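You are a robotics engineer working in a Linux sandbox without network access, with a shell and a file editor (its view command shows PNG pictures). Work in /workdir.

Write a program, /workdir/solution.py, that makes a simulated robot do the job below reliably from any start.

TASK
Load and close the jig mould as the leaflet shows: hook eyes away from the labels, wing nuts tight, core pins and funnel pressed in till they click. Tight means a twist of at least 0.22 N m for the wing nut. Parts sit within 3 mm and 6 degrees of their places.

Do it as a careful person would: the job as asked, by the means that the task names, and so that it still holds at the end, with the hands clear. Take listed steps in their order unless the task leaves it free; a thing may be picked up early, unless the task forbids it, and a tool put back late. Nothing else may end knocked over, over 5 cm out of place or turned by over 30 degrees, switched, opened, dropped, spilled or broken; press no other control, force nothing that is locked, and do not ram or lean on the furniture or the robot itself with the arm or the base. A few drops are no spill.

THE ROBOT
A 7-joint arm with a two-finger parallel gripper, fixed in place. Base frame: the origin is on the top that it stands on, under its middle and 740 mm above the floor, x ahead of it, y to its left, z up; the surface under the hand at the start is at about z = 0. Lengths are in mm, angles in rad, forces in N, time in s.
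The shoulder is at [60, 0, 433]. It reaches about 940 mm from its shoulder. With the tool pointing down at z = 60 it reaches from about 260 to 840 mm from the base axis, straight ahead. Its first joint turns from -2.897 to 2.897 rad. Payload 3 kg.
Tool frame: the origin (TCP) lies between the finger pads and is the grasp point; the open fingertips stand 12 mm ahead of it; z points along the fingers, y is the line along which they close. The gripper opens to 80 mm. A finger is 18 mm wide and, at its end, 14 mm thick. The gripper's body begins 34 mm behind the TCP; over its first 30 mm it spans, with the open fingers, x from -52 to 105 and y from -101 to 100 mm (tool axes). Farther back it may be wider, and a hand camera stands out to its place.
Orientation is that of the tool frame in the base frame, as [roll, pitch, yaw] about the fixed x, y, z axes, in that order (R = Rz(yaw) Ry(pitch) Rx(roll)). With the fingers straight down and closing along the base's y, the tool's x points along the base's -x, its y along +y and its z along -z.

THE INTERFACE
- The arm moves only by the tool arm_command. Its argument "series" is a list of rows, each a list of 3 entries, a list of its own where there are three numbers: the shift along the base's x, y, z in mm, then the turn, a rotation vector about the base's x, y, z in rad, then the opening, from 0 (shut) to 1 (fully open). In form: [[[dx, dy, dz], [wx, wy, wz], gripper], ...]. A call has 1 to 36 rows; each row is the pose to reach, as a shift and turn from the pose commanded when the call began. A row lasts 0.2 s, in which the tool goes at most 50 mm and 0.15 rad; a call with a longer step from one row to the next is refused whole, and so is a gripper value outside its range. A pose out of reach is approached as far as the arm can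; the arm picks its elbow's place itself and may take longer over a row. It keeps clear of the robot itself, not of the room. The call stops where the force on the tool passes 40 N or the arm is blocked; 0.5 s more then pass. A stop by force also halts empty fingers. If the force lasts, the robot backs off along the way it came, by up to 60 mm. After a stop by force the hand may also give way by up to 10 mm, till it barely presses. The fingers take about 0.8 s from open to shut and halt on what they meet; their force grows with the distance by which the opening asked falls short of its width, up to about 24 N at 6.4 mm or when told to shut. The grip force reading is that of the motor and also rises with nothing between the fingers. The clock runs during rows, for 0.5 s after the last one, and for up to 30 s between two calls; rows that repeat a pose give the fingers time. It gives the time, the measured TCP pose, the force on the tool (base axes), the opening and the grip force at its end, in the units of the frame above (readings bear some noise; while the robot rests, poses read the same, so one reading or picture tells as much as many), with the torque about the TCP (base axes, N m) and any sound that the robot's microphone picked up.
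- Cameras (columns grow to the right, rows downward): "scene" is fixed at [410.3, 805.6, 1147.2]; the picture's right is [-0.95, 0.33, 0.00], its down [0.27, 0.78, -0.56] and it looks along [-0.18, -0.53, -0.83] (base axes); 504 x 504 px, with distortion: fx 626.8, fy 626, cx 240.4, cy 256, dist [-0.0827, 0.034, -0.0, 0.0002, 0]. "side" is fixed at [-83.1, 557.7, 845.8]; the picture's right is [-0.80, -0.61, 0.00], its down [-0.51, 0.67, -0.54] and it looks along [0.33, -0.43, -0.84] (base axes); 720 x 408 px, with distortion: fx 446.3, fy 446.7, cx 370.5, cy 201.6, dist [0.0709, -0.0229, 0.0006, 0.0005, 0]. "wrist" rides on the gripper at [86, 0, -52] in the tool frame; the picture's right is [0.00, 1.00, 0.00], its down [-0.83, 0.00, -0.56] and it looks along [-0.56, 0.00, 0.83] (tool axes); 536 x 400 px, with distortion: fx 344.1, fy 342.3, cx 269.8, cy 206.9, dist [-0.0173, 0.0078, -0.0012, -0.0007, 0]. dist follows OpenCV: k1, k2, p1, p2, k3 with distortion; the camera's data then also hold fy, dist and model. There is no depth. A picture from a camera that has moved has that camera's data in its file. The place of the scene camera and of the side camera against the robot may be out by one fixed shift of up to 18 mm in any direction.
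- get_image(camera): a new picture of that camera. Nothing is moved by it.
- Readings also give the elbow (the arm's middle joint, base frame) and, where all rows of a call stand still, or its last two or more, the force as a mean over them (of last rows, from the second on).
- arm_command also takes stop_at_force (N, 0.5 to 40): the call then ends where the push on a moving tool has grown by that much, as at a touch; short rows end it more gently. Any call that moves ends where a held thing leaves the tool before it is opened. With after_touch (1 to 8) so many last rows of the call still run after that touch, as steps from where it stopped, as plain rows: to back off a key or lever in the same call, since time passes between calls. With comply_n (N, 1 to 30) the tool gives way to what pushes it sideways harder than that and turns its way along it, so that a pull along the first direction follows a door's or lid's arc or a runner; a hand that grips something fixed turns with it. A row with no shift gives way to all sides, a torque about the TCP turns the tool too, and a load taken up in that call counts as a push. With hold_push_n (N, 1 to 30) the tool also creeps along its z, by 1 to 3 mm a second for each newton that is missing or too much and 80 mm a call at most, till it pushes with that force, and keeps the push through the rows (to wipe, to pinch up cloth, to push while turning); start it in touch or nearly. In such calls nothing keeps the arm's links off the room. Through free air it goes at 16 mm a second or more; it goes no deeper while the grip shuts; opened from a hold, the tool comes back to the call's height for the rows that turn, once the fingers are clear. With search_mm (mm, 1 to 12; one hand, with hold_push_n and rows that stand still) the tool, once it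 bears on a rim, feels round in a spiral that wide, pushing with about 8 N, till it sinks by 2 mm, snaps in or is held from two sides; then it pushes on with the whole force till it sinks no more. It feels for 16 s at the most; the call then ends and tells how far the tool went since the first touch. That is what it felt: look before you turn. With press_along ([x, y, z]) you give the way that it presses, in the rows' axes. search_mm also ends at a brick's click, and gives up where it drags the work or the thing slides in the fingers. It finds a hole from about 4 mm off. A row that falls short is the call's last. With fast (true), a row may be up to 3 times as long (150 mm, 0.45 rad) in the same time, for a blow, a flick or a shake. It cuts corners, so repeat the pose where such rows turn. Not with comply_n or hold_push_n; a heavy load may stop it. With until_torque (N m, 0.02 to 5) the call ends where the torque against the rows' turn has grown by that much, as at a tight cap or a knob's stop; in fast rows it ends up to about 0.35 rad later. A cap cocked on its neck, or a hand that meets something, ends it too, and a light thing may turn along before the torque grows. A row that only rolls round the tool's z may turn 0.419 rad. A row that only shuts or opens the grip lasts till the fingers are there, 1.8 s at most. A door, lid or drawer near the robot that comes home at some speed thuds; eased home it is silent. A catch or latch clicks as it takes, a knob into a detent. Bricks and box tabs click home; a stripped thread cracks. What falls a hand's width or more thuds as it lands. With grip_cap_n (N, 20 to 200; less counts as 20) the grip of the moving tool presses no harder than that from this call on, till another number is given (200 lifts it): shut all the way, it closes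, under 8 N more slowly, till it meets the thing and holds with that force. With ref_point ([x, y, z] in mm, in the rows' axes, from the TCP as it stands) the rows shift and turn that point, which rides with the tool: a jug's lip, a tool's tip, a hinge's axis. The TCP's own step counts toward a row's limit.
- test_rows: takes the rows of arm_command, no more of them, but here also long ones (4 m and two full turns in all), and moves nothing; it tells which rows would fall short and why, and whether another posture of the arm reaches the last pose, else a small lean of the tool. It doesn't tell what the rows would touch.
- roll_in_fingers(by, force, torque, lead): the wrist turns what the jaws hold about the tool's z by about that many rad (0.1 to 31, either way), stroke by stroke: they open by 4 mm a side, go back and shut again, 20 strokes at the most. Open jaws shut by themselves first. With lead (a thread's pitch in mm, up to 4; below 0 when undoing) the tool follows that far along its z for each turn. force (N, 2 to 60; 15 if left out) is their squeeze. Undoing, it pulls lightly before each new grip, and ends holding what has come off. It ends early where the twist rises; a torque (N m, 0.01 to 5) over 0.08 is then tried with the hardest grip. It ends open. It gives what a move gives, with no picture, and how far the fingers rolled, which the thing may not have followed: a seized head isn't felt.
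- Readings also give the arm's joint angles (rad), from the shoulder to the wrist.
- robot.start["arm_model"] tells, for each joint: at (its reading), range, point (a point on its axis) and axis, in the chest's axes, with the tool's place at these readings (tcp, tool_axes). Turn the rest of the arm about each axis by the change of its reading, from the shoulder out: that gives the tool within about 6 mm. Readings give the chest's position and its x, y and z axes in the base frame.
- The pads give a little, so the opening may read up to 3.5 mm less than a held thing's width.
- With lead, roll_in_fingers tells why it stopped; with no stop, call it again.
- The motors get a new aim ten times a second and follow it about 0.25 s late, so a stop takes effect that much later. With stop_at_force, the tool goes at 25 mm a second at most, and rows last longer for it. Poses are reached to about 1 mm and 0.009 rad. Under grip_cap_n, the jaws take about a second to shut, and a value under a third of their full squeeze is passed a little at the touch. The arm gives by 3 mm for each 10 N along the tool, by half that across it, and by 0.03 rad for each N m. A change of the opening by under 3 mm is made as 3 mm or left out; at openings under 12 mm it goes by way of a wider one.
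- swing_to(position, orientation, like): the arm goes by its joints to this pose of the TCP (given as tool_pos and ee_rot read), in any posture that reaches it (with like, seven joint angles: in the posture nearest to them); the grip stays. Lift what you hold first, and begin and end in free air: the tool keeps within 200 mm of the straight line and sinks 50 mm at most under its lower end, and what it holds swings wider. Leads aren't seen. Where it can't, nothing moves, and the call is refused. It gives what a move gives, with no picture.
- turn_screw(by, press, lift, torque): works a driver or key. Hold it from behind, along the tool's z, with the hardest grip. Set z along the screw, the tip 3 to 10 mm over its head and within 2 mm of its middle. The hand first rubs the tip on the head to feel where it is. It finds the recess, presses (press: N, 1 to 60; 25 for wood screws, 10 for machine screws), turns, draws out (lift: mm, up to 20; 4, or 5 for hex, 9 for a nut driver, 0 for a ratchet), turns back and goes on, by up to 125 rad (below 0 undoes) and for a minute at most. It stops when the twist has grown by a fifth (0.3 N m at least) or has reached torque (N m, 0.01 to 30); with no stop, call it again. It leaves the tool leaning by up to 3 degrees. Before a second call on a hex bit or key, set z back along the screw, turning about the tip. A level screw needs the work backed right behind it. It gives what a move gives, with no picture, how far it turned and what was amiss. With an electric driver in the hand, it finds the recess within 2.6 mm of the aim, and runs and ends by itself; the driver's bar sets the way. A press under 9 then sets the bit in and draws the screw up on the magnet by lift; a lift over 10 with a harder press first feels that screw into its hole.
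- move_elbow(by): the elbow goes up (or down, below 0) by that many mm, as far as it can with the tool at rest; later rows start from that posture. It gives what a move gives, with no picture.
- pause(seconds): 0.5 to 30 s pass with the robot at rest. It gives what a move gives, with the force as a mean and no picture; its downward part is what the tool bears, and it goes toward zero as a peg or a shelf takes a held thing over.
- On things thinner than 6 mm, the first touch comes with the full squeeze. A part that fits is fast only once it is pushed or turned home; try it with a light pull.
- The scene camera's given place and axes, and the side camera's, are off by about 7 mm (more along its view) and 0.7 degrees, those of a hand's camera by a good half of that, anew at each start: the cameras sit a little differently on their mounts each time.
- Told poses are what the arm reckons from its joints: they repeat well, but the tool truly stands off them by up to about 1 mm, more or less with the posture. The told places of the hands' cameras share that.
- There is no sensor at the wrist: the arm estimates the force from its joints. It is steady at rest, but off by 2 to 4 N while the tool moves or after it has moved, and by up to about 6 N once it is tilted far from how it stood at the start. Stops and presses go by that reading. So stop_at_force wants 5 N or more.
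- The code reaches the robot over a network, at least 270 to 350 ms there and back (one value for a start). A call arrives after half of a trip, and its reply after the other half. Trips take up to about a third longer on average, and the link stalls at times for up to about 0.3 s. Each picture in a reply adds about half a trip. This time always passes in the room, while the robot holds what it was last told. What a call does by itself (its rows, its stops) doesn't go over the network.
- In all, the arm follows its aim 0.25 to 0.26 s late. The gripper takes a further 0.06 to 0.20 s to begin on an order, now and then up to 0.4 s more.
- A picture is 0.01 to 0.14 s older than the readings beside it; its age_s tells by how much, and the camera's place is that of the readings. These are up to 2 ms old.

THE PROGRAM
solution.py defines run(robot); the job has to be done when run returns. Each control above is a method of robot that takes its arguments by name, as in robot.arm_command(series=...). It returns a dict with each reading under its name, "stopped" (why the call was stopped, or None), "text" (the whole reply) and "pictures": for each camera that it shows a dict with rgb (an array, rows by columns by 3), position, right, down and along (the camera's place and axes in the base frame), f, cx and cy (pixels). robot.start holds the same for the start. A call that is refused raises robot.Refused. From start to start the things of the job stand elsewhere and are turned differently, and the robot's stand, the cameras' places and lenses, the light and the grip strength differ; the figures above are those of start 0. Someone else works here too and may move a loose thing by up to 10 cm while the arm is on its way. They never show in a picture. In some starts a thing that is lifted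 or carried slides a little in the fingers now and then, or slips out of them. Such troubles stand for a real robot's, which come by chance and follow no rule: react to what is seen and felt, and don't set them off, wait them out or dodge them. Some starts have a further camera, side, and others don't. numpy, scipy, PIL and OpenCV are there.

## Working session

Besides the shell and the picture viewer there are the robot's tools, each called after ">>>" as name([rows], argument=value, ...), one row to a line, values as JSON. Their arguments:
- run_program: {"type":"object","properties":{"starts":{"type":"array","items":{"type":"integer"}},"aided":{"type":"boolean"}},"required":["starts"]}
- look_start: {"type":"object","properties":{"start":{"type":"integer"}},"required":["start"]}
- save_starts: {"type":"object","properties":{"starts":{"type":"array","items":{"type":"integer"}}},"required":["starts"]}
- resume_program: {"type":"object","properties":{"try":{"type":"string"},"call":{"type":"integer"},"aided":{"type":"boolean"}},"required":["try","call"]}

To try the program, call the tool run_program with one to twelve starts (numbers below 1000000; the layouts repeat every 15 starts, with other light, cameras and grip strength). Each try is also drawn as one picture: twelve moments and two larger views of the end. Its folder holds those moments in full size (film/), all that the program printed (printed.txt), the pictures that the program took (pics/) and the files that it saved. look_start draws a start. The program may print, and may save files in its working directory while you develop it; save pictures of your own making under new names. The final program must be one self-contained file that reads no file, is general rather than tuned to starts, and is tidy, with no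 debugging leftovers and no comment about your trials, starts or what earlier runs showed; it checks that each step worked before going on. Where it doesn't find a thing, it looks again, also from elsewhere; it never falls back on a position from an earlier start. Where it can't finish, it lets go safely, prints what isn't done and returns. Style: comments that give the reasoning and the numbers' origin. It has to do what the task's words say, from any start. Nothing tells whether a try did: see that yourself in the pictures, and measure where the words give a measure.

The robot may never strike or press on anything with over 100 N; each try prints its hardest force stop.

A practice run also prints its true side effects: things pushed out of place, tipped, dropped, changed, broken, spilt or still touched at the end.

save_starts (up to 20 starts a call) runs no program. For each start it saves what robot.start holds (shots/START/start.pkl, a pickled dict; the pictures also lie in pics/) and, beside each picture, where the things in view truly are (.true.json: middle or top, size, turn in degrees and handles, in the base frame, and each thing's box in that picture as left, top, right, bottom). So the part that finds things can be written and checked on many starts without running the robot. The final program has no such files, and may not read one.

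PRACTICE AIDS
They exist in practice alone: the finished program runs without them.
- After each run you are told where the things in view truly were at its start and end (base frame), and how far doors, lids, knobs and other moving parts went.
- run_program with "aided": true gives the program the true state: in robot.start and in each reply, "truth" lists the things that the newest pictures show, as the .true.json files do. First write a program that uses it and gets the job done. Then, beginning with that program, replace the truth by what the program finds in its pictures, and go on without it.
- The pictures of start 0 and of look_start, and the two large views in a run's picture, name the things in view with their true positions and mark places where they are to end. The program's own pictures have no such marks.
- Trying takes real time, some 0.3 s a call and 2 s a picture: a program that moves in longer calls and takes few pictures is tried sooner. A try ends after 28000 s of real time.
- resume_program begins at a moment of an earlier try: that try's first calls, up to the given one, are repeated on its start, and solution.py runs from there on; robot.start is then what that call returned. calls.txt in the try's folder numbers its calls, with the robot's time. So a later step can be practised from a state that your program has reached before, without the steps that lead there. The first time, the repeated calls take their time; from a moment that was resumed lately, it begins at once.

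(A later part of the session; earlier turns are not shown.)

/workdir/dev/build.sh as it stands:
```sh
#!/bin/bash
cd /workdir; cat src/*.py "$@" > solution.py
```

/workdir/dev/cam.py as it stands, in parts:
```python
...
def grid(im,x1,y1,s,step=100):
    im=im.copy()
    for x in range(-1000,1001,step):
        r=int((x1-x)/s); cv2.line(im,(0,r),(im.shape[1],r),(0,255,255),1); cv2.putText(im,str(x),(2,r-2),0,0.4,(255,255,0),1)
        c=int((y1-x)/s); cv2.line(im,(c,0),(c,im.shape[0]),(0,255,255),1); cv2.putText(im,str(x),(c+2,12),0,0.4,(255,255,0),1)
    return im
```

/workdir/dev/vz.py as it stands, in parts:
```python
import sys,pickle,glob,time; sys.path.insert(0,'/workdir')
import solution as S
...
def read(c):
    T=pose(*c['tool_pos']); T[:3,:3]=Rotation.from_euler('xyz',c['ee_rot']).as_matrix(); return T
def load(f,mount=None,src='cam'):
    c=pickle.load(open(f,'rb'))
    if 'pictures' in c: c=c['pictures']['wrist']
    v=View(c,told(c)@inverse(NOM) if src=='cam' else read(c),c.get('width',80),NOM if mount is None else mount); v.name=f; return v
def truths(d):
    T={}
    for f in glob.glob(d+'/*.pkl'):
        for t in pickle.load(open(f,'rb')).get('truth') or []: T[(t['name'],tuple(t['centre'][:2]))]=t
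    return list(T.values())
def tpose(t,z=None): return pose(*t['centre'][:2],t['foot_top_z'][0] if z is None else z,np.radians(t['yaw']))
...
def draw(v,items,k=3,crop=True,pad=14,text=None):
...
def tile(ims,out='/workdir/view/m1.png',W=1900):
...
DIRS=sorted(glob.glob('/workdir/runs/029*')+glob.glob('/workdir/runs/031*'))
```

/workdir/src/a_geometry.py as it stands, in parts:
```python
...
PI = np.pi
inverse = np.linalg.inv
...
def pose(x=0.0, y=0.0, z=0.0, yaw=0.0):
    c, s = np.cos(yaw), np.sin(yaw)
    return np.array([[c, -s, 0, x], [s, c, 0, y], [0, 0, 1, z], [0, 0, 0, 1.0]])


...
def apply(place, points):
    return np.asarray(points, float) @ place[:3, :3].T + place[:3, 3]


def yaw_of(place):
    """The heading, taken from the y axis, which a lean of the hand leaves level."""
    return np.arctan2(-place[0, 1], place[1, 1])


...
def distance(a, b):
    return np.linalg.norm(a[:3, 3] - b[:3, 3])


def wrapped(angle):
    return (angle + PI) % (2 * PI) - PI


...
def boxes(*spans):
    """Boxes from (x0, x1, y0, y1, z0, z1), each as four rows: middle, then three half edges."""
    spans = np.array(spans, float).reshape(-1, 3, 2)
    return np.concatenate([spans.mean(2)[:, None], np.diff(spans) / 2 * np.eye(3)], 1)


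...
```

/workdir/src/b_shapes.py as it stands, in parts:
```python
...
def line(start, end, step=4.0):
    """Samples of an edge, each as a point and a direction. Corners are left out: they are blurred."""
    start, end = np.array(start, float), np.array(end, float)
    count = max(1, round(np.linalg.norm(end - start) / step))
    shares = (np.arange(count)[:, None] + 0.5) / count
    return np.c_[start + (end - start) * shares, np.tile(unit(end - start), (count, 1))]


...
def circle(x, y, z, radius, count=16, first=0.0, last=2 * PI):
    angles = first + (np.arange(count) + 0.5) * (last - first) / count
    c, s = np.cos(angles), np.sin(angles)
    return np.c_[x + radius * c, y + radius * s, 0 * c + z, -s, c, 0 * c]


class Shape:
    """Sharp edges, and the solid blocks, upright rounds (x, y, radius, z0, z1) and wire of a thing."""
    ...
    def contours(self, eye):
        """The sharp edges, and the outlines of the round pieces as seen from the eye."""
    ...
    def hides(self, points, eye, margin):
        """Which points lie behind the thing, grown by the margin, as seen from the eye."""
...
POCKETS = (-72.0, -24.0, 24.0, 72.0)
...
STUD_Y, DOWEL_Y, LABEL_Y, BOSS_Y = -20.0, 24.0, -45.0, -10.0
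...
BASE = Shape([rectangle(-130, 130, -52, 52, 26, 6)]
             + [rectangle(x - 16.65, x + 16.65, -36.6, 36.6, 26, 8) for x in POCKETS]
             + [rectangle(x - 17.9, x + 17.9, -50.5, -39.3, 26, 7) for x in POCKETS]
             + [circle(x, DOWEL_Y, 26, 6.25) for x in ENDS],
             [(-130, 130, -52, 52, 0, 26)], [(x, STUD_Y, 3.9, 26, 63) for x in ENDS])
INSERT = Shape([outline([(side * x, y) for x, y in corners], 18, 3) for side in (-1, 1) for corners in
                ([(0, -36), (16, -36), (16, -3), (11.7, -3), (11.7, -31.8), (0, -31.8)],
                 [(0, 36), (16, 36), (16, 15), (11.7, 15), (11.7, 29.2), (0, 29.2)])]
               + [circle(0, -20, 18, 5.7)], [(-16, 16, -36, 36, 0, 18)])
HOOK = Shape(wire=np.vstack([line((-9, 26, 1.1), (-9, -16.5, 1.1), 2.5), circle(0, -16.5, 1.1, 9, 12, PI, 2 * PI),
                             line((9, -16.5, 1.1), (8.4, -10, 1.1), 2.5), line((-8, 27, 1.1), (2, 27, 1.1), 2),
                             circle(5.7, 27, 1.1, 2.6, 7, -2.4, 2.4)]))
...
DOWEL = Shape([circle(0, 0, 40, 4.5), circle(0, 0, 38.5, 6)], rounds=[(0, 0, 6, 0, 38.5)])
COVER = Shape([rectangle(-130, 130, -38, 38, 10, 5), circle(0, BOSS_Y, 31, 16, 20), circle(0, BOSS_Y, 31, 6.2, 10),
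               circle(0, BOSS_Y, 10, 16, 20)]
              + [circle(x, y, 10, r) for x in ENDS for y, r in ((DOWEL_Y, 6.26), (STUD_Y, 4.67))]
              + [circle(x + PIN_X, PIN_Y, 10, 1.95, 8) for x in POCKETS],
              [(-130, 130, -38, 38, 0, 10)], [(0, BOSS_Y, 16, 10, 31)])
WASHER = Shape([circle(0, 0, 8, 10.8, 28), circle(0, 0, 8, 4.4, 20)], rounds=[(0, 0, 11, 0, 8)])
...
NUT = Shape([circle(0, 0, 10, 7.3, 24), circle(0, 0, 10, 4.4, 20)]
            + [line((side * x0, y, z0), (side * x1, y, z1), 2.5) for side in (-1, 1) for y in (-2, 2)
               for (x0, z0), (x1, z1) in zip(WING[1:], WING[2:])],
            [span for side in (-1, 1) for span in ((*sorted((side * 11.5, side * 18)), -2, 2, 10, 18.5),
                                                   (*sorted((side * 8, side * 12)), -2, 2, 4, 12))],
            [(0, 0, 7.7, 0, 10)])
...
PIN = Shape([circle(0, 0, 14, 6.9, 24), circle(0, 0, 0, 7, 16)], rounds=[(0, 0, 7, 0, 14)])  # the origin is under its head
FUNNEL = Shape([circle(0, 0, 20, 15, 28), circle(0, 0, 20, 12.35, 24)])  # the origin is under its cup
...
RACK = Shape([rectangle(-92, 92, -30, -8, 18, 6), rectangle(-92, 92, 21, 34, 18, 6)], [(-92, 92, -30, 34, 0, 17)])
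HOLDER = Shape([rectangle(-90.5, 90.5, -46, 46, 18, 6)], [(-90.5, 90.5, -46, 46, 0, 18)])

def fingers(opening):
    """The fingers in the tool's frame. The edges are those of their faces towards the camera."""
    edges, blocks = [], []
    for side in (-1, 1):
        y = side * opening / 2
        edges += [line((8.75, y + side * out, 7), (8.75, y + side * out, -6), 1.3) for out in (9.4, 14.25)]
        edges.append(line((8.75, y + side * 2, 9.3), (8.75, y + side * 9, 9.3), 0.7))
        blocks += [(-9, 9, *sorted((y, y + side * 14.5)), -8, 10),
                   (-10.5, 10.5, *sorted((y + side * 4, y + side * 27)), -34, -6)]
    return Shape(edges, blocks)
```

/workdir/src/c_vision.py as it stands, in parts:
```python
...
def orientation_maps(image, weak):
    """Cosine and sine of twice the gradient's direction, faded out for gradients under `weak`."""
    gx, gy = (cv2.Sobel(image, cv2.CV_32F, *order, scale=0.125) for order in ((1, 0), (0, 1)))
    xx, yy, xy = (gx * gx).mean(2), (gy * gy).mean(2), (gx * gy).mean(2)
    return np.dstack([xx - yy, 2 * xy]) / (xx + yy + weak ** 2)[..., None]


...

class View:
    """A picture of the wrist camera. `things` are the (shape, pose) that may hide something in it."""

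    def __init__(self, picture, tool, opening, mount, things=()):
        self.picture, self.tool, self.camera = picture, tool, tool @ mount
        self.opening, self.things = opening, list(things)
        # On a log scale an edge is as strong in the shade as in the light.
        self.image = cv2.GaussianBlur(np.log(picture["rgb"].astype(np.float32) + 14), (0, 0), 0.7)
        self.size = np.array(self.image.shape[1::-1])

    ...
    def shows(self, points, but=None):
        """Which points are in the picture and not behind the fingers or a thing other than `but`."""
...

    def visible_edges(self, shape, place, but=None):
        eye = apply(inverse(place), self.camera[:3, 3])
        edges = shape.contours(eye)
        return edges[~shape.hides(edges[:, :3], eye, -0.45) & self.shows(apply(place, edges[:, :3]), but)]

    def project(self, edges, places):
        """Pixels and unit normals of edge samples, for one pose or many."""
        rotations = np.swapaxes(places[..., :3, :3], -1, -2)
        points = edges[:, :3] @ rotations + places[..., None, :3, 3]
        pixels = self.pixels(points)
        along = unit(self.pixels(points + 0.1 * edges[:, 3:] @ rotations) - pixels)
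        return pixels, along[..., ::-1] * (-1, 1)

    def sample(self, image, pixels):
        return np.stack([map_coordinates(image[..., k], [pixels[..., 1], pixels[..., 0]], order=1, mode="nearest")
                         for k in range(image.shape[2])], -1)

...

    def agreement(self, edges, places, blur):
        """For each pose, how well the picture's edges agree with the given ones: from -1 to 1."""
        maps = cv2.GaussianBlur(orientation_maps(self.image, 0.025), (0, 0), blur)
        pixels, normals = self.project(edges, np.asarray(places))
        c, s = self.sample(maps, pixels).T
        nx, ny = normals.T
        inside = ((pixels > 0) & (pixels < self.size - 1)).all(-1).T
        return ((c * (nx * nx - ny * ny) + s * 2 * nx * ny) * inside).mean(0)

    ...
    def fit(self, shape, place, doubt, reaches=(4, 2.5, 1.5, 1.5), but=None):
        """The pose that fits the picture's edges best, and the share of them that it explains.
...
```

View /workdir/view/m1.png

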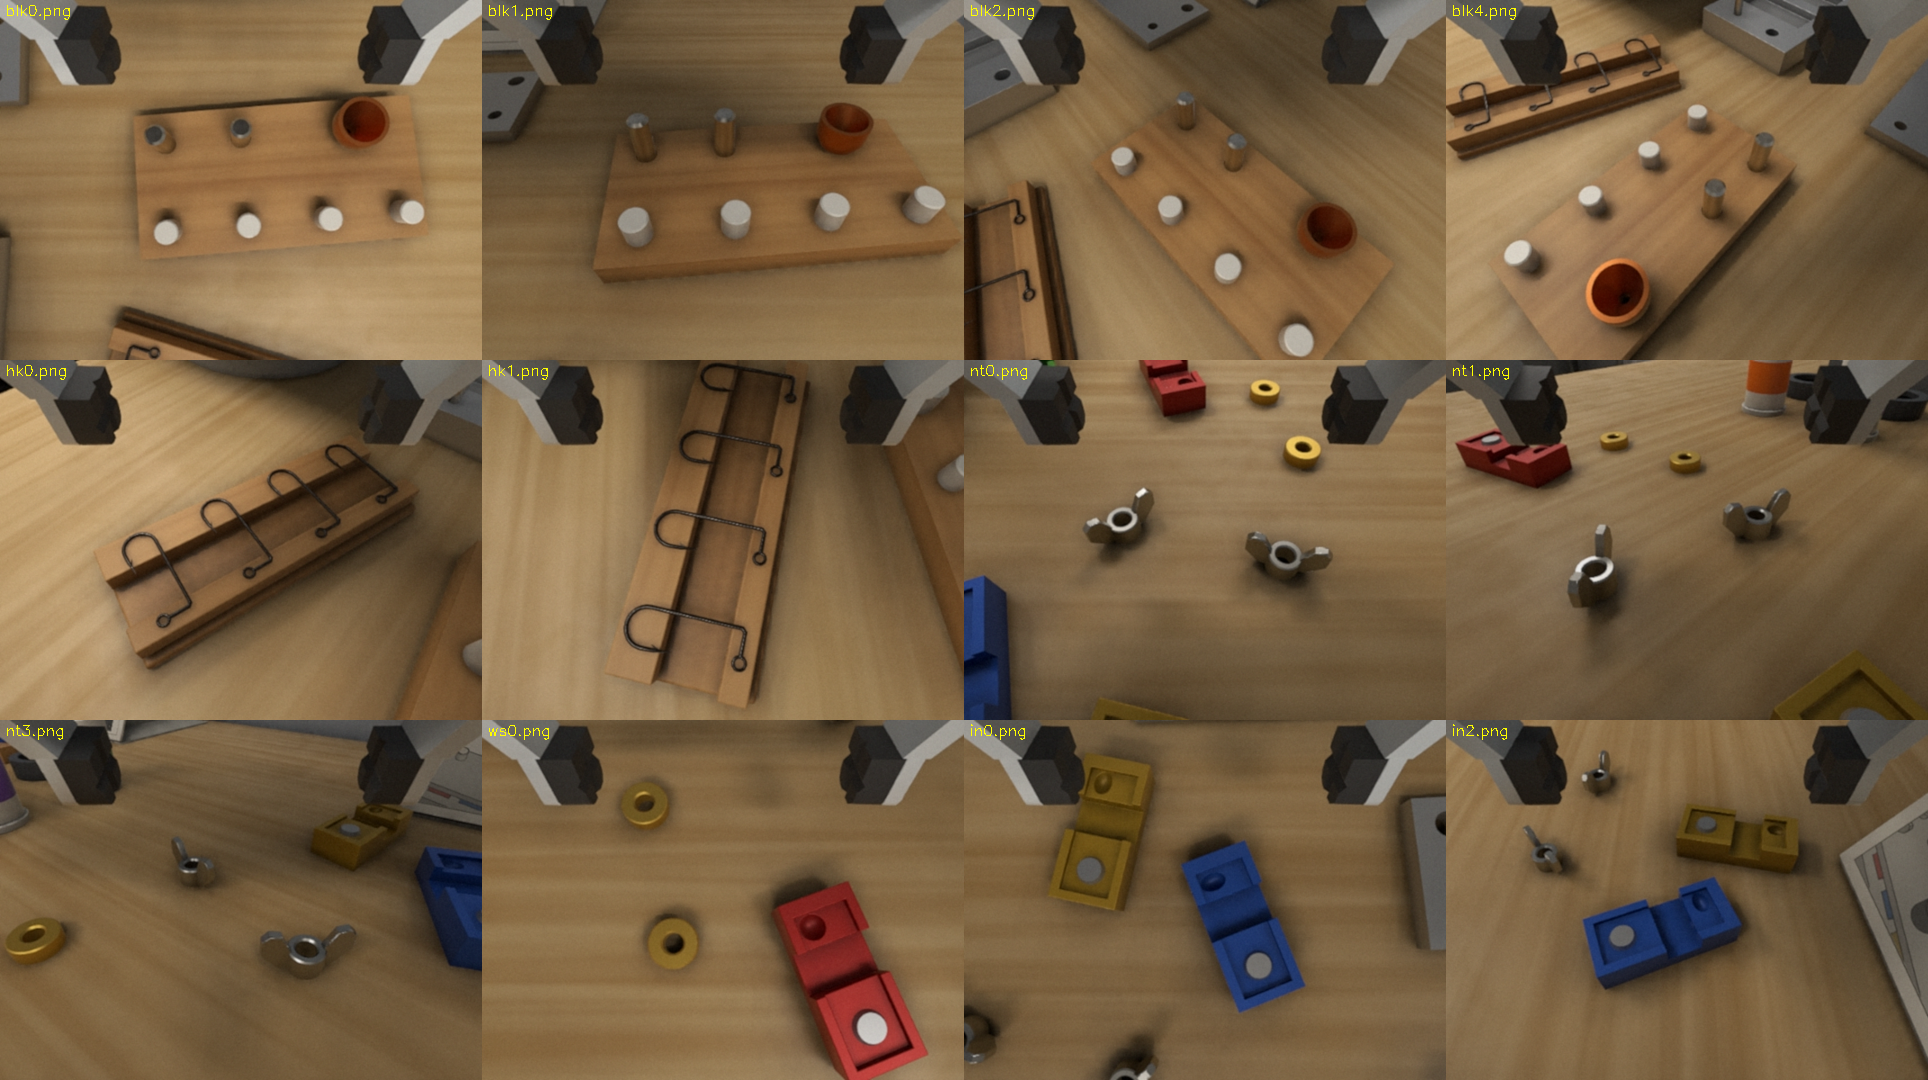

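```bash
cd /workdir; python3 - <<'E'
s=open('src/b_shapes.py').read()
s=s.replace('''def fingers(opening):''','''SLOPE = np.array([0, np.sin(PI / 6), np.cos(PI / 6)])  # the leaflet leans back by 30 degrees
LEAFLET = Shape([line((-222, 0, 1), (222, 0, 1), 8)]
                + [line((x, 0, 1), (x, 0, 1) + 150 * SLOPE, 5) for x in (-222, 222)])
LEAFLET.boxes = np.array([[153 * SLOPE, (224, 0, 0), 155 * SLOPE, np.cross((2, 0, 0), SLOPE)]]
                         + [*boxes(*[(-224, 224, y, 180, 0, 1.7 * y) for y in (30, 60, 90, 120)])])


def fingers(opening):''')
s+='''def ring(radius, z, x=0.0, y=0.0, count=8):
    return circle(x, y, z, radius, count)[:, :3]


def dots(xs, ys, z):
    return np.array([(x, y, z) for x in xs for y in ys], float)


class Kind:
    """A sort of thing, and how to know it by its colours.

    It waits at `height`, looks the same after a turn of `period` (0 if it is round) and is sought on
    a lattice of `step`. `rings` and `patches` are (tint, points); the rings lie round one upright, so
    they can be checked before the thing's turn is known.
    """

    def __init__(self, name, shape, height, period, step, rings, patches=()):
        self.name, self.shape, self.height, self.period, self.step = name, shape, height, period, step
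        self.rings, self.patches, self.pivot = list(rings), list(patches), rings[0][1].mean(0) * (1, 1, 0)
        self.radius = np.linalg.norm(shape.contours(np.array([0, 0, 1e3]))[:, :2] - self.pivot[:2], axis=1).max()


INSERT_TINTS = ("red", "blue", "yellow", "green")
KINDS = {kind.name: kind for kind in [
    Kind("mould base", BASE, 0, 2 * PI, 7, [("grey", ring(25, 26))],
         [("grey", dots((-122, 122), (-44, 0, 44), 26)), ("grey", dots((-72, -24, 24, 72), (44,), 26)),
          ("not grey", dots([x + aside for x in POCKETS for aside in (-13, 13)], (LABEL_Y,), 26)),
          ("grey", dots((-48, 0, 48), (LABEL_Y,), 26))]),
    Kind("cover", COVER, 0, 2 * PI, 4, [("dark", ring(11, 31, y=BOSS_Y)), ("grey", ring(11, 31, y=BOSS_Y)),
                                        ("not dark", ring(50, 10, y=BOSS_Y))],
         [("grey", dots((-123, -70, 70, 123), (-32, 0, 32), 10)), ("not grey", dots((-142, 142), (-25, 0, 25), 0))]),
    *[Kind(tint + " insert", INSERT, 0, 2 * PI, 2, [("grey", ring(2, 18, y=-20, count=4)), (tint, ring(11, 18, y=-20))],
           [(tint, dots((-12, 12), (0, 16, 32), 18))]) for tint in INSERT_TINTS],
    Kind("hook", HOOK, 18.3, 2 * PI, 1.3, [("thin", dots((-9,), (5,), 1.1))],
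         [("thin", dots((-9,), (-12, -3, 13, 22), 1.1)), ("thin", HOOK.wire[17:29:2, :3]),
          ("thin", dots((-5, 0, 3, 8), (27,), 1.1)), ("not thin", dots((-13.5, -4.5), (-15, 0, 12, 22), 1.1)),
          ("wood", dots((-18, 18), (-20, 0, 25), 0))]),
    Kind("dowel", DOWEL, 7, 0, 1.5, [("grey", ring(2.5, 40)), ("not white", ring(2.5, 40)), ("wood", ring(16, 40, count=12))]),
    Kind("washer", WASHER, 0, 0, 1.5, [("yellow", ring(7.7, 8, count=12)), ("wood", ring(19, 4, count=12))]),
    Kind("wing nut", NUT, 0, PI, 1.5, [("not wood", ring(6, 10, count=12)), ("wood", ring(27, 10, count=12))],
         [("steel", np.vstack([ring(6, 10), dots((-15, -13, 13, 15), (0,), 19)]))]),
    Kind("core pin", PIN, 18, 0, 1.5, [("grey", ring(4.5, 14)), ("white", ring(4.5, 14)), ("wood", ring(19, 10, count=12))]),
    Kind("funnel", FUNNEL, 18, 0, 2, [("orange", ring(12, 20, count=12)), ("not orange", ring(25, 18, count=12))]),
    Kind("rack", RACK, 0, 2 * PI, 4, [("wood", ring(10, 18))]),
    Kind("holder", HOLDER, 0, PI, 4, [("wood", ring(10, 18))]),
    Kind("leaflet", LEAFLET, 0, 2 * PI, 8, [("grey", dots((0,), (4,), 7))],
         [("wood", dots((-200, -160, 160, 200), (-8,), 0)), ("grey", dots((-212, -100, 100, 212), (4,), 7)),
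          ("grey", np.vstack([dots((-212, -100, 0, 100, 212), (up / 2,), up * 0.87) for up in (50, 100)])),
          ("not grey", np.vstack([dots((-236, 236), (0,), 0), dots((-236, 236), (15,), 26)]))]),
]}


'''
open('src/b_shapes.py','w').write(s)
s=open('src/c_vision.py').read()
s=s.replace('''class View:''','''# Tints as log(red / green) and log(blue / green) less those of the table's wood, and their spread.
TINTS = {"wood": (0.03, 0.0, 0.14), "grey": (-0.15, 0.27, 0.11), "steel": (-0.12, 0.21, 0.11), "red": (0.8, 0.22, 0.28),
         "blue": (-0.55, 0.85, 0.3), "yellow": (0.05, -0.48, 0.19), "green": (-0.63, -0.5, 0.28),
         "orange": (0.7, -0.25, 0.3)}


def chroma(image):
    return image[..., ::2] - image[..., 1:2]


class View:''')
s=s.replace("def __init__(self, picture, tool, opening, mount, things=()):","def __init__(self, picture, tool, opening, mount, wood, things=()):")
s=s.replace("self.opening, self.things = opening, list(things)","self.opening, self.wood, self.things, self.maps = opening, wood, list(things), {}")
s=s.replace('''    def agreement(self, edges, places, blur):
        """For each pose, how well the picture's edges agree with the given ones: from -1 to 1."""
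        maps = cv2.GaussianBlur(orientation_maps(self.image, 0.025), (0, 0), blur)
        pixels, normals = self.project(edges, np.asarray(places))
        c, s = self.sample(maps, pixels).T
''','''    def tinted(self, tint):
        """A map of how well each pixel has the tint, from 0 to 1; the fingers' pixels count as 0.4."""
        if tint not in self.maps:
            light = self.image.mean(2)
            if tint.startswith("not "):
                result = 1 - self.tinted(tint[4:])
            elif tint == "thin":  # darker than what lies on both sides of it
                result = cv2.morphologyEx(light, cv2.MORPH_BLACKHAT, np.ones((11, 11))) / 0.4 - 0.15
            elif tint == "dark":
                result = (np.median(light) - light) / 0.4 - 0.6
            elif tint == "white":
                result = (light - cv2.medianBlur((40 * light).astype(np.uint8), 81) / 40) / 0.25
            else:
                *middle, spread = TINTS[tint]
                result = np.exp(-0.5 * np.square((chroma(self.image) - self.wood - middle) / spread).sum(2))
            result = np.clip(result, 0, 1).astype(np.float32)
            for block in fingers(self.opening).blocks:
                corners = apply(self.tool, list(itertools.product(*block.reshape(3, 2))))
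                cv2.fillConvexPoly(result, cv2.convexHull(self.pixels(corners).astype(np.int32)), 0.4)
            result[[0, -1]], result[:, [0, -1]] = 0.4, 0.4  # so does all that is outside the picture
            self.maps[tint] = result
        return self.maps[tint]

    def likeness(self, patch, spots):
        """For each (x, y, z, yaw), the share of the patch's points that have its tint."""
        tint, (x, y, z) = patch[0], patch[1].T
        c, s = np.cos(spots[:, 3:]), np.sin(spots[:, 3:])
        points = spots[:, None, :3] + np.stack([c * x - s * y, s * x + c * y, 0 * c + z], 2)
        pixels = np.clip(self.pixels(points).round().astype(int), 0, self.size - 1)
        return self.tinted(tint)[pixels[..., 1], pixels[..., 0]].mean(1)

    def search(self, kind, height, middle, reach, heading=None, most=6):
        """Things of a kind that stand at that height within reach of the middle, as (score, pose)."""
        steps = np.arange(-(reach // kind.step), reach // kind.step + 1) * kind.step
        x, y = (grid.ravel() for grid in np.meshgrid(steps, steps))
        pivot = apply(pose(*middle[:2], height, heading or 0.0), kind.pivot)
        spots = np.c_[pivot[0] + x, pivot[1] + y, 0 * x + height, 0 * x][np.hypot(x, y) <= reach]
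        pixels = self.pixels(spots[:, :3] + (0, 0, kind.rings[0][1][0, 2]))
        spots = spots[((pixels > 0) & (pixels < self.size)).all(1)]
        yaw_step = min(0.2, 1.2 * kind.step / kind.radius)
        if not kind.period:
            yaws = np.zeros(1)
        elif heading is None:
            yaws = np.arange(0, kind.period, yaw_step)
        else:
            yaws = heading + np.arange(-0.4, 0.41, yaw_step)
        scores, patches = np.ones(len(spots)), kind.rings + kind.patches
        for number, (tint, points) in enumerate(patches):
            if number == len(kind.rings):
                spots, scores = np.repeat(spots, len(yaws), 0), np.repeat(scores, len(yaws))
                spots[:, 3] = np.resize(yaws, len(spots))
            share = self.likeness((tint, points - kind.pivot), spots)
            spots, scores = spots[share > 0.42], (scores * share ** (1 / len(patches)))[share > 0.42]
        found = []
        while len(spots) and len(found) < most:
            best = spots[np.argmax(scores)]
            close = np.linalg.norm(spots[:, :2] - best[:2], axis=1) < max(6, 3 * kind.step)
            if kind.period:
                close &= np.abs(wrapped((spots[:, 3] - best[3]) * 2 * PI / kind.period)) < 1
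            order = np.argsort(-scores[close])[:300]
            places = np.array([pose(*spot) @ pose(*-kind.pivot) for spot in spots[close][order]])
            edges = self.visible_edges(kind.shape, places[0])
            if len(edges) >= 6:
                place = places[np.argmax(scores[close][order] + self.agreement(edges, places, 1.5))]
                place, support = self.fit(kind.shape, place, [5, 5, 0, 0, 0, 0.1 * bool(kind.period)])
                shown = len(self.visible_edges(kind.shape, place)) / len(self.own_edges(kind.shape, place))
                found.append((scores.max() * support * shown ** 0.5, place))
            spots, scores = spots[~close], scores[~close]
        return sorted(found, key=lambda sighting: -sighting[0])

    def agreement(self, edges, places, blur):
        """For each pose, how well the picture's edges agree with the given ones: from -1 to 1."""
        if blur not in self.maps:
            self.maps[blur] = cv2.GaussianBlur(orientation_maps(self.image, 0.025), (0, 0), blur)
        pixels, normals = self.project(edges, np.asarray(places))
        c, s = self.sample(self.maps[blur], pixels).T
''')
s=s.replace('''    def visible_edges(self, shape, place, but=None):
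        eye = apply(inverse(place), self.camera[:3, 3])
        edges = shape.contours(eye)
        return edges[~shape.hides(edges[:, :3], eye, -0.45) & self.shows(apply(place, edges[:, :3]), but)]
''','''    def own_edges(self, shape, place):
        """The shape's edges that it does not hide itself."""
        eye = apply(inverse(place), self.camera[:3, 3])
        edges = shape.contours(eye)
        return edges[~shape.hides(edges[:, :3], eye, -0.45)]

    def visible_edges(self, shape, place, but=None):
        edges = self.own_edges(shape, place)
        return edges[self.shows(apply(place, edges[:, :3]), but)]
''')
open('src/c_vision.py','w').write(s)
s=open('dev/vz.py').read()
s=s.replace("NOM if mount is None else mount); v.name=f; return v","NOM if mount is None else mount,None); v.name=f; v.wood=woodof(os.path.dirname(f),v); return v").replace("import sys,","import os,sys,")
s=s.replace("def load(","""_W={}
def woodof(d,v):
    if d not in _W:
        F=sorted(glob.glob(d+'/t?.pkl')) or sorted(glob.glob('/workdir/runs/005_start0/[wni]*.pkl'))
        _W[d]=np.median(np.concatenate([chroma(np.log(pickle.load(open(f,'rb'))['rgb'][::4,::4]+14.)).reshape(-1,2) for f in F]),0)
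    return _W[d]
def load(""")
open('dev/vz.py','w').write(s)
E
dev/build.sh; cd dev; cat > t8.py <<'E'
from vz import *
cal=pickle.load(open('cal.pk','rb'))
names=sys.argv[1].split(',')
TN={'mould base':'mould base','cover':'mould cover','hook':'heavy jig hook','dowel':'dowel pin','washer':'thick washer','wing nut':'wing nut'}
for nm in names:
  k=KINDS[nm]; print(nm)
  for d in DIRS:
    if d not in cal: continue
    T=[t for t in truths(d) if t['name']==TN.get(nm,'cavity insert' if 'insert' in nm else '')]
    S_=[]; t0=time.time()
    for f in sorted(glob.glob(d+'/[tz]?.pkl')):
        v=load(f,cal[d])
        S_+=[(s,P,f[-6:-4]) for s,P in v.search(k,k.height,v.camera[:2,3],420)]
    S_.sort(key=lambda s:-s[0]); keep=[]
    for s in S_:
        if all(distance(s[1],q[1])>15 or abs(wrapped(yaw_of(s[1])-yaw_of(q[1])))>1 and k.period>4 for q in keep): keep.append(s)
    out=[]
    for s,P,f in keep[:{'hook':6,'core pin':6,'dowel':4,'washer':4,'wing nut':4}.get(nm,3)]:
        e=[(np.hypot(*(P[:2,3]-t['centre'][:2])),np.degrees(wrapped((yaw_of(P)-np.radians(t['yaw']))*2*PI/(k.period or 1e9))*k.period/2/PI)) for t in T]
        e=min(e) if e else (99,0)
        out.append(f"{s:.2f}{f}"+(f"[{e[0]:.1f},{e[1]:.0f}]" if e[0]<12 else f"({P[0,3]:.0f},{P[1,3]:.0f},{np.degrees(yaw_of(P)):.0f})"))
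    print(' ',d[-2:],f'{time.time()-t0:.0f}s',*out)
E
python3 t8.py "mould base,cover,red insert,yellow insert,washer,wing nut,leaflet"
```

```text
mould base
  15 4s 0.88t3[1.0,-0] 0.43t3(244,18,-90) 0.29t2(244,114,-89)
  16 5s 0.85t3[0.7,-0] 0.43t4(246,17,-90) 0.34t3(243,113,-88)
  17 4s 0.92t2[0.6,0] 0.51t1(323,-22,-135) 0.37t2(256,-91,-136)
  18 3s 0.90t2[2.1,0] 0.44t3(258,-90,-135) 0.41t3(326,-23,-135)
  20 4s 0.84t3[1.3,0] 0.38t4(246,16,-90) 0.36t3(244,112,-89)
  24 5s 0.87t2[1.5,-0] 0.38t3(246,16,-90) 0.38t3(246,-83,-90)
  28 4s 0.91t2[1.0,-0] 0.47t1(323,-22,-135) 0.41t2(255,-90,-135)
cover
  15 3s 0.95t3[0.8,0] 0.34t4(401,63,83) 0.31z2[3.1,178]
  16 3s 0.95t3[1.1,0] 0.45t2[0.8,-180] 0.36t2(369,65,104)
  17 3s 0.95t2[0.3,-0] 0.36t1(382,-139,63) 0.30t1[3.2,-178]
  18 3s 0.93z2[2.5,-0] 0.36z1[10.9,180] 0.35t3(444,-143,35)
  20 3s 0.94t3[0.7,-0] 0.35t2(386,67,118) 0.28t2[3.2,-178]
  24 4s 0.96t3[1.0,-0] 0.47z2[1.5,180] 0.34t3(388,-49,96)
  28 3s 0.93z2[1.5,0] 0.48z2[1.4,-180] 0.35t3(382,-122,62)
red insert
  15 1s 0.89z0[0.8,0] 0.38t3(151,363,18) 0.15t3(166,365,-35)
  16 1s 0.82z0[0.5,-0]
  17 1s 0.89t3[0.5,0]
  18 1s 0.86z0[2.1,1]
  20 1s 0.84t4[1.7,0] 0.28t3(56,308,59) 0.24t3(66,280,159)
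  24 1s 0.89z0[0.3,-0]
  28 1s 0.83z1[1.8,-0]
yellow insert
  15 1s 0.82z1[0.9,-0] 0.41z2(418,372,-13) 0.18z2(417,333,-168)
  16 1s 0.83z1[1.5,-0] 0.21t3(322,344,-146) 0.21t3(308,375,5)
  17 1s 0.86z1[0.3,0] 0.21t2(504,157,-53)
  18 1s 0.87z1[2.2,0] 0.42t2(508,162,-34)
  20 1s 0.87z1[1.7,0] 0.22t3(288,363,13)
  24 1s 0.82t4[0.7,-0] 0.17t2(348,245,-53)
  28 1s 0.85z1[1.7,0]
washer
  15 3s 0.90z1[0.5,0] 0.89z1[0.9,0] 0.39z2(460,359,0) 0.38t4(402,345,0)
  16 3s 0.91z1[0.9,0] 0.88z0[0.7,0] 0.41z1(355,353,-0) 0.30t4(303,350,-0)
  17 3s 0.92z0[0.6,0] 0.90z1[0.4,0] 0.41t2(529,121,0) 0.39z1(510,106,-0)
  18 3s 0.89z1[2.4,0] 0.87z0[1.6,0] 0.38t2(543,133,0) 0.31t2(534,120,0)
  20 3s 0.89z1[2.2,0] 0.88z0[1.7,0] 0.36z0(286,351,0) 0.35z2(289,335,-0)
  24 3s 0.91z1[0.8,0] 0.86z1[0.8,0] 0.34z2(376,231,0) 0.33t2(371,216,-0)
  28 2s 0.89z1[1.6,0] 0.88z1[1.3,0] 0.37z1(482,118,-0) 0.33t4(449,159,-0)
wing nut
  15 12s 0.78z1[0.8,0] 0.73z0[0.9,-1] 0.37t2(310,-333,97) 0.36t0(327,-321,29)
  16 13s 0.73t4[1.6,-1] 0.66z0[0.5,1] 0.39z1(459,208,109) 0.37t2(304,-306,100)
  17 12s 0.75z1[0.6,1] 0.72z0[0.2,0] 0.39z1(638,-116,101) 0.35t1(343,-396,137)
  18 10s 0.77z0[2.1,0] 0.67z1[2.5,-1] 0.37t2(219,-289,31) 0.37z4(181,-421,119)
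  20 10s 0.57t4[1.8,0] 0.56z1[1.9,2] 0.33z2(504,310,70) 0.31t2(504,-94,151)
  24 11s 0.71z1[1.4,-0] 0.69t4[0.4,-1] 0.50z2(475,193,83) 0.38z1(297,515,148)
  28 13s 0.71z1[1.7,0] 0.58z1[2.3,0] 0.34z3(346,-324,-1) 0.33z1(641,-43,119)
leaflet
  15 3s 0.64z2(506,137,-88) 0.53z2(505,153,-88) 0.47z1(507,114,-88)
  16 3s 0.64t3(462,5,-88) 0.62t2(462,27,-88) 0.49t0(19,-72,-180)
  17 3s 0.56z2(496,-237,-135) 0.47z2(457,-276,-135) 0.39t1(304,-108,45)
  18 3s 0.63z2(515,-228,-136) 0.44z2(479,-263,-136) 0.37t3(272,-158,45)
  20 3s 0.65z2(499,118,-90) 0.49z2(499,90,-90) 0.44z2(500,25,-90)
  24 3s 0.64t3(473,3,-90) 0.42t2(474,-36,-90) 0.39t0(-98,-343,90)
  28 3s 0.67z2(491,-168,-136) 0.46z1(479,-180,-136) 0.43t2(434,-224,-136)
```

```bash
cd /workdir/dev; python3 t8.py "hook,dowel,core pin,funnel"; cat > t9.py <<'E'
from vz import *
cal=pickle.load(open('cal.pk','rb'))
ims=[]
for d in DIRS:
    if d not in cal: continue
    B=tpose([t for t in truths(d) if t['name']=='mould base'][0])
    V=[load(f,cal[d]) for f in sorted(glob.glob(d+'/[tz]?.pkl'))]
    X,Y=np.meshgrid(np.arange(-640,460,1.8),np.arange(450,-150,-1.8)); P=apply(B,np.c_[X.ravel(),Y.ravel(),0*X.ravel()])
    best=np.full(len(P),1e9); out=np.zeros((len(P),3),np.uint8)
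    for v in V:
        dist=np.linalg.norm(P[:,:2]-v.camera[:2,3],axis=1); m=v.shows(P)&(dist<best); best[m]=dist[m]
        uv=v.pixels(P[m]).round().astype(int); out[m]=v.picture['rgb'][uv[:,1],uv[:,0],::-1]
    im=out.reshape(*X.shape,3).copy()
    for x in range(-600,460,100): cv2.line(im,(int((x+640)/1.8),0),(int((x+640)/1.8),400),(0,255,0) if x==0 else (90,160,90),1)
    ims.append(im)
tile(ims)
E
python3 t9.py
```

```text
hook
  15 10s 0.89z4[1.5,0] 0.84t0[1.1,1] 0.83t3[1.3,-0] 0.83t0[1.3,0] 0.52t2(226,-145,-107) 0.46z4(172,-209,165)
  16 9s 0.84z4[0.7,0] 0.82z4[0.7,0] 0.80z4[0.7,0] 0.78z4[0.9,0] 0.50t2(152,-182,-150) 0.44t1(95,-198,-149)
  17 10s 0.92z3[0.8,0] 0.88z3[0.8,0] 0.87z4[1.2,-0] 0.86t2[0.5,0] 0.49t0(149,-254,136) 0.48t0(115,-288,135)
  18 7s 0.88z4[1.1,-0] 0.85z4[1.1,-0] 0.85z4[0.5,-0] 0.47t0(56,-181,153) 0.46z4(12,-265,154) 0.46t0(34,-223,154)
  20 9s 0.74z3[0.6,0] 0.73z3[0.9,0] 0.67t0[1.6,0] 0.63t0[0.8,0] 0.45t2(102,-263,160) 0.44z3(118,-219,162)
  24 12s 0.84t0[2.5,-0] 0.82t0[2.5,0] 0.82t0[1.9,-0] 0.77t0[2.2,0] 0.53t1(129,-256,-173) 0.50t1(135,-300,-173)
  28 8s 0.46t0(53,-229,126) 0.46t0(14,-256,125) 0.46t1(31,-306,123) 0.41t2(92,-202,126) 0.41t2(100,-219,-58) 0.38z1(370,145,-143)
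dowel
  15 2s 0.75z1(319,337,0) 0.71t1[1.7,0] 0.62t1[1.2,0] 0.61z1(337,411,-0)
  16 2s 0.67z2[2.1,0] 0.64t2[0.7,0] 0.56z1(348,423,-0) 0.49t3(107,234,0)
  17 2s 0.71z2[0.4,0] 0.65z2[0.7,0] 0.64z1(590,103,0) 0.57z1(607,206,-0)
  18 2s 0.72z2[1.8,0] 0.70z2[1.6,0] 0.54z1(612,21,-0) 0.53t3(591,24,-0)
  20 2s 0.68z2[1.5,0] 0.64z2[0.7,0] 0.48t2(464,-39,0) 0.47t4(316,414,-0)
  24 2s 0.68z2[0.9,0] 0.68z3[1.6,0] 0.61z1(417,336,0) 0.57t3(435,64,0)
  28 2s 0.66z2[0.7,0] 0.64t1[2.3,0] 0.59z0(527,213,-0) 0.46t3(489,-44,-0)
core pin
  15 2s 0.84t0(313,-321,0) 0.82z3(305,-225,-0) 0.80t0(310,-273,-0) 0.80t2(301,-178,0) 0.46z1(499,330,-0) 0.39z2(516,-69,-0)
  16 2s 0.83z3(306,-200,-0) 0.80t2(307,-296,0) 0.78z3(306,-152,0) 0.78z3(307,-248,-0) 0.44t4(201,189,0) 0.44t4(448,220,0)
  17 2s 0.86t1(162,-438,0) 0.84z4(188,-397,-0) 0.81z2(238,-316,-0) 0.78t1(212,-356,-0) 0.46z1(629,-105,0) 0.41t1(235,-176,-0)
  18 2s 0.92t1(226,-280,-0) 0.84t1(174,-414,-0) 0.81z3(191,-369,-0) 0.80z3(209,-324,-0) 0.43t1(236,-178,0) 0.41z4(168,-116,0)
  20 3s 0.89z3(356,-216,-0) 0.86t2(403,-133,-0) 0.84z3(332,-259,-0) 0.76t2(379,-175,-0) 0.44z1(500,312,-0) 0.43t1(200,-62,0)
  24 3s 0.84z3(362,-305,-0) 0.82z3(360,-353,-0) 0.80t0(359,-402,0) 0.74z4(364,-258,-0) 0.45z4(201,-88,0) 0.42z1(473,218,0)
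  28 3s 0.85z3(191,-346,0) 0.81z3(103,-386,-0) 0.80z3(147,-366,-0) 0.76t1(234,-326,-0) 0.42z1(630,-33,0) 0.39z3(169,-115,0)
funnel
  15 2s 0.60t2(366,-293,0) 0.16t3(198,329,0)
  16 2s 0.52t2(363,-272,-0) 0.32t3(141,215,-0)
  17 1s 0.63z3(222,-446,0) 0.31t2(326,132,0) 0.16z1(349,148,0)
  18 1s 0.60t1(234,-412,-0) 0.22z2(247,-401,-0)
  20 2s 0.55t2(392,-265,0) 0.26t3(133,262,-0) 0.19z1(131,277,0)
  24 2s 0.55t1(415,-379,-0) 0.28t3(176,243,0)
  28 2s 0.56z3(148,-426,0) 0.28z1(414,235,0) 0.17t2(350,219,-0)
```

View /workdir/view/m1.png

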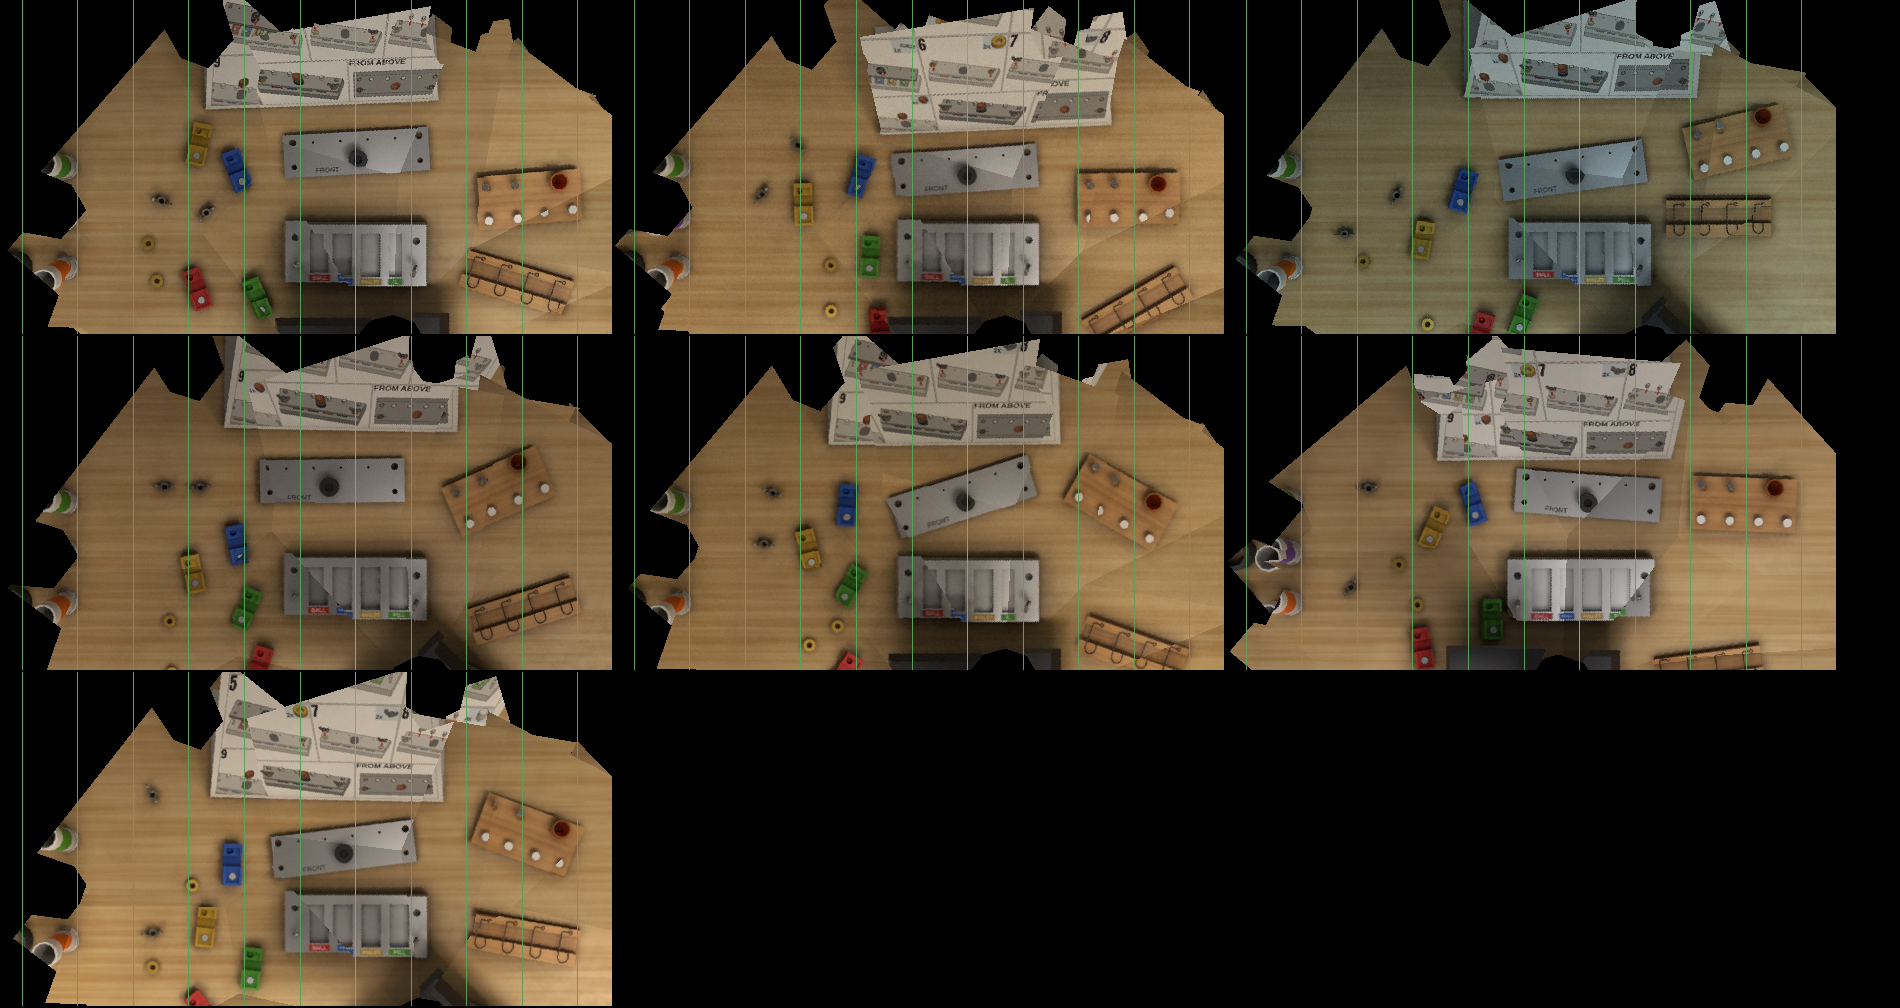

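```bash
cd /workdir; sed -i 's/line((-222, 0, 1), (222, 0, 1), 8)/line((-208, 0, 1), (208, 0, 1), 8)/; s/for x in (-222, 222)/for x in (-208, 208)/; s/(224, 0, 0)/(212, 0, 0)/; s/(-224, 224, y/(-212, 212, y/; s/(-212, -100, 100, 212)/(-199, -100, 100, 199)/; s/(-212, -100, 0, 100, 212)/(-199, -100, 0, 100, 199)/; s/(-236, 236)/(-220, 220)/g; /Kind("rack"/d; /Kind("holder"/d; /^HOLDER/d' src/b_shapes.py; dev/build.sh; cd dev; python3 t8.py leaflet; cat > t10.py <<'E'
from vz import *
cal=pickle.load(open('cal.pk','rb')); k=KINDS['hook']; ims=[]
for d in [d for d in DIRS if d[-2:] in('28','18','20')]:
    T=[t for t in truths(d) if 'hook' in t['name']]
    for f in ('t0','z4'):
        v=load(f'{d}/{f}.pkl',cal[d]); I=[]
        for t in T:
            P,s=v.fit(HOOK,tpose(t,18.3),[3,3,0,0,0,.03]); I.append((HOOK,P))
            print(d[-2:],f,t['centre'],round(s,2),np.array([v.likeness(p,np.array([[*P[:3,3],yaw_of(P)]]))[0] for p in k.rings+k.patches]))
        ims.append(draw(v,I,3))
tile(ims)
E
python3 t10.py
```

```text
leaflet
  15 3s 0.68z2(506,131,-88) 0.45t3(511,19,-88) 0.42t3(509,64,-88)
  16 3s 0.69t3(462,19,-88) 0.51t0(19,-72,-180) 0.51t0(43,-72,-180)
  17 3s 0.62z2(481,-253,-135) 0.46z2(440,-294,-135) 0.40t1(304,-109,45)
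  18 3s 0.65z2(505,-238,-136) 0.49z2(431,-309,-136) 0.46z2(475,-267,-136)
  20 3s 0.79z2(499,104,-90) 0.44z2(499,69,-90) 0.44z2(500,4,-90)
  24 3s 0.74t3(473,17,-90) 0.47z2(473,-2,-90) 0.43t2(474,-33,-90)
  28 3s 0.78z2(481,-177,-136) 0.47z2(406,-249,-136) 0.42t2(439,-219,-136)
18 t0 [76.0, -175.0, 19.0] 0.9 [0.4  0.82 0.94 0.81 0.81 0.85]
18 t0 [54.0, -218.0, 19.0] 0.92 [0.41 0.9  1.   0.82 0.86 0.88]
18 t0 [32.0, -261.0, 19.0] 0.91 [0.77 0.93 0.93 0.78 0.82 0.92]
18 t0 [10.0, -303.0, 19.0] 0.9 [0.87 0.97 0.95 0.78 0.88 0.93]
18 z4 [76.0, -175.0, 19.0] 0.94 [0.63 0.9  0.94 0.92 0.91 0.85]
18 z4 [54.0, -218.0, 19.0] 0.93 [0.89 0.97 0.96 0.87 0.9  0.87]
18 z4 [32.0, -261.0, 19.0] 0.95 [0.91 1.   0.97 0.84 0.95 0.88]
18 z4 [10.0, -303.0, 19.0] 0.95 [1.   1.   1.   0.86 0.95 0.91]
20 t0 [154.0, -166.0, 19.0] 0.89 [0.41 0.53 0.89 0.79 0.97 0.59]
20 t0 [137.0, -211.0, 19.0] 0.9 [0.4  0.64 0.89 0.7  0.98 0.59]
20 t0 [121.0, -256.0, 19.0] 0.91 [0.45 0.73 0.91 0.7  0.98 0.68]
20 t0 [105.0, -302.0, 19.0] 0.9 [0.7  0.75 0.81 0.76 0.99 0.74]
20 z4 [154.0, -166.0, 19.0] 0.92 [0.31 0.55 0.92 0.89 0.94 0.76]
20 z4 [137.0, -211.0, 19.0] 0.91 [0.32 0.62 0.88 0.89 0.93 0.86]
20 z4 [121.0, -256.0, 19.0] 0.93 [0.31 0.71 0.82 0.8  0.92 0.93]
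20 z4 [105.0, -302.0, 19.0] 0.91 [0.56 0.64 0.82 0.84 0.92 0.97]
28 t0 [114.0, -208.0, 19.0] 0.86 [0.26 0.42 0.71 0.77 0.92 0.71]
28 t0 [74.0, -235.0, 19.0] 0.84 [0.28 0.55 0.84 0.76 0.89 0.79]
28 t0 [35.0, -263.0, 19.0] 0.84 [0.4  0.56 0.75 0.73 0.91 0.88]
28 t0 [-4.0, -290.0, 19.0] 0.84 [0.59 0.62 0.75 0.64 0.91 0.93]
28 z4 [114.0, -208.0, 19.0] 0.89 [0.11 0.39 0.85 0.84 0.97 0.67]
28 z4 [74.0, -235.0, 19.0] 0.91 [0.4  0.48 0.89 0.71 0.98 0.74]
28 z4 [35.0, -263.0, 19.0] 0.9 [0.5  0.61 0.86 0.7  0.97 0.84]
28 z4 [-4.0, -290.0, 19.0] 0.89 [0.64 0.74 0.88 0.74 0.96 0.89]
```

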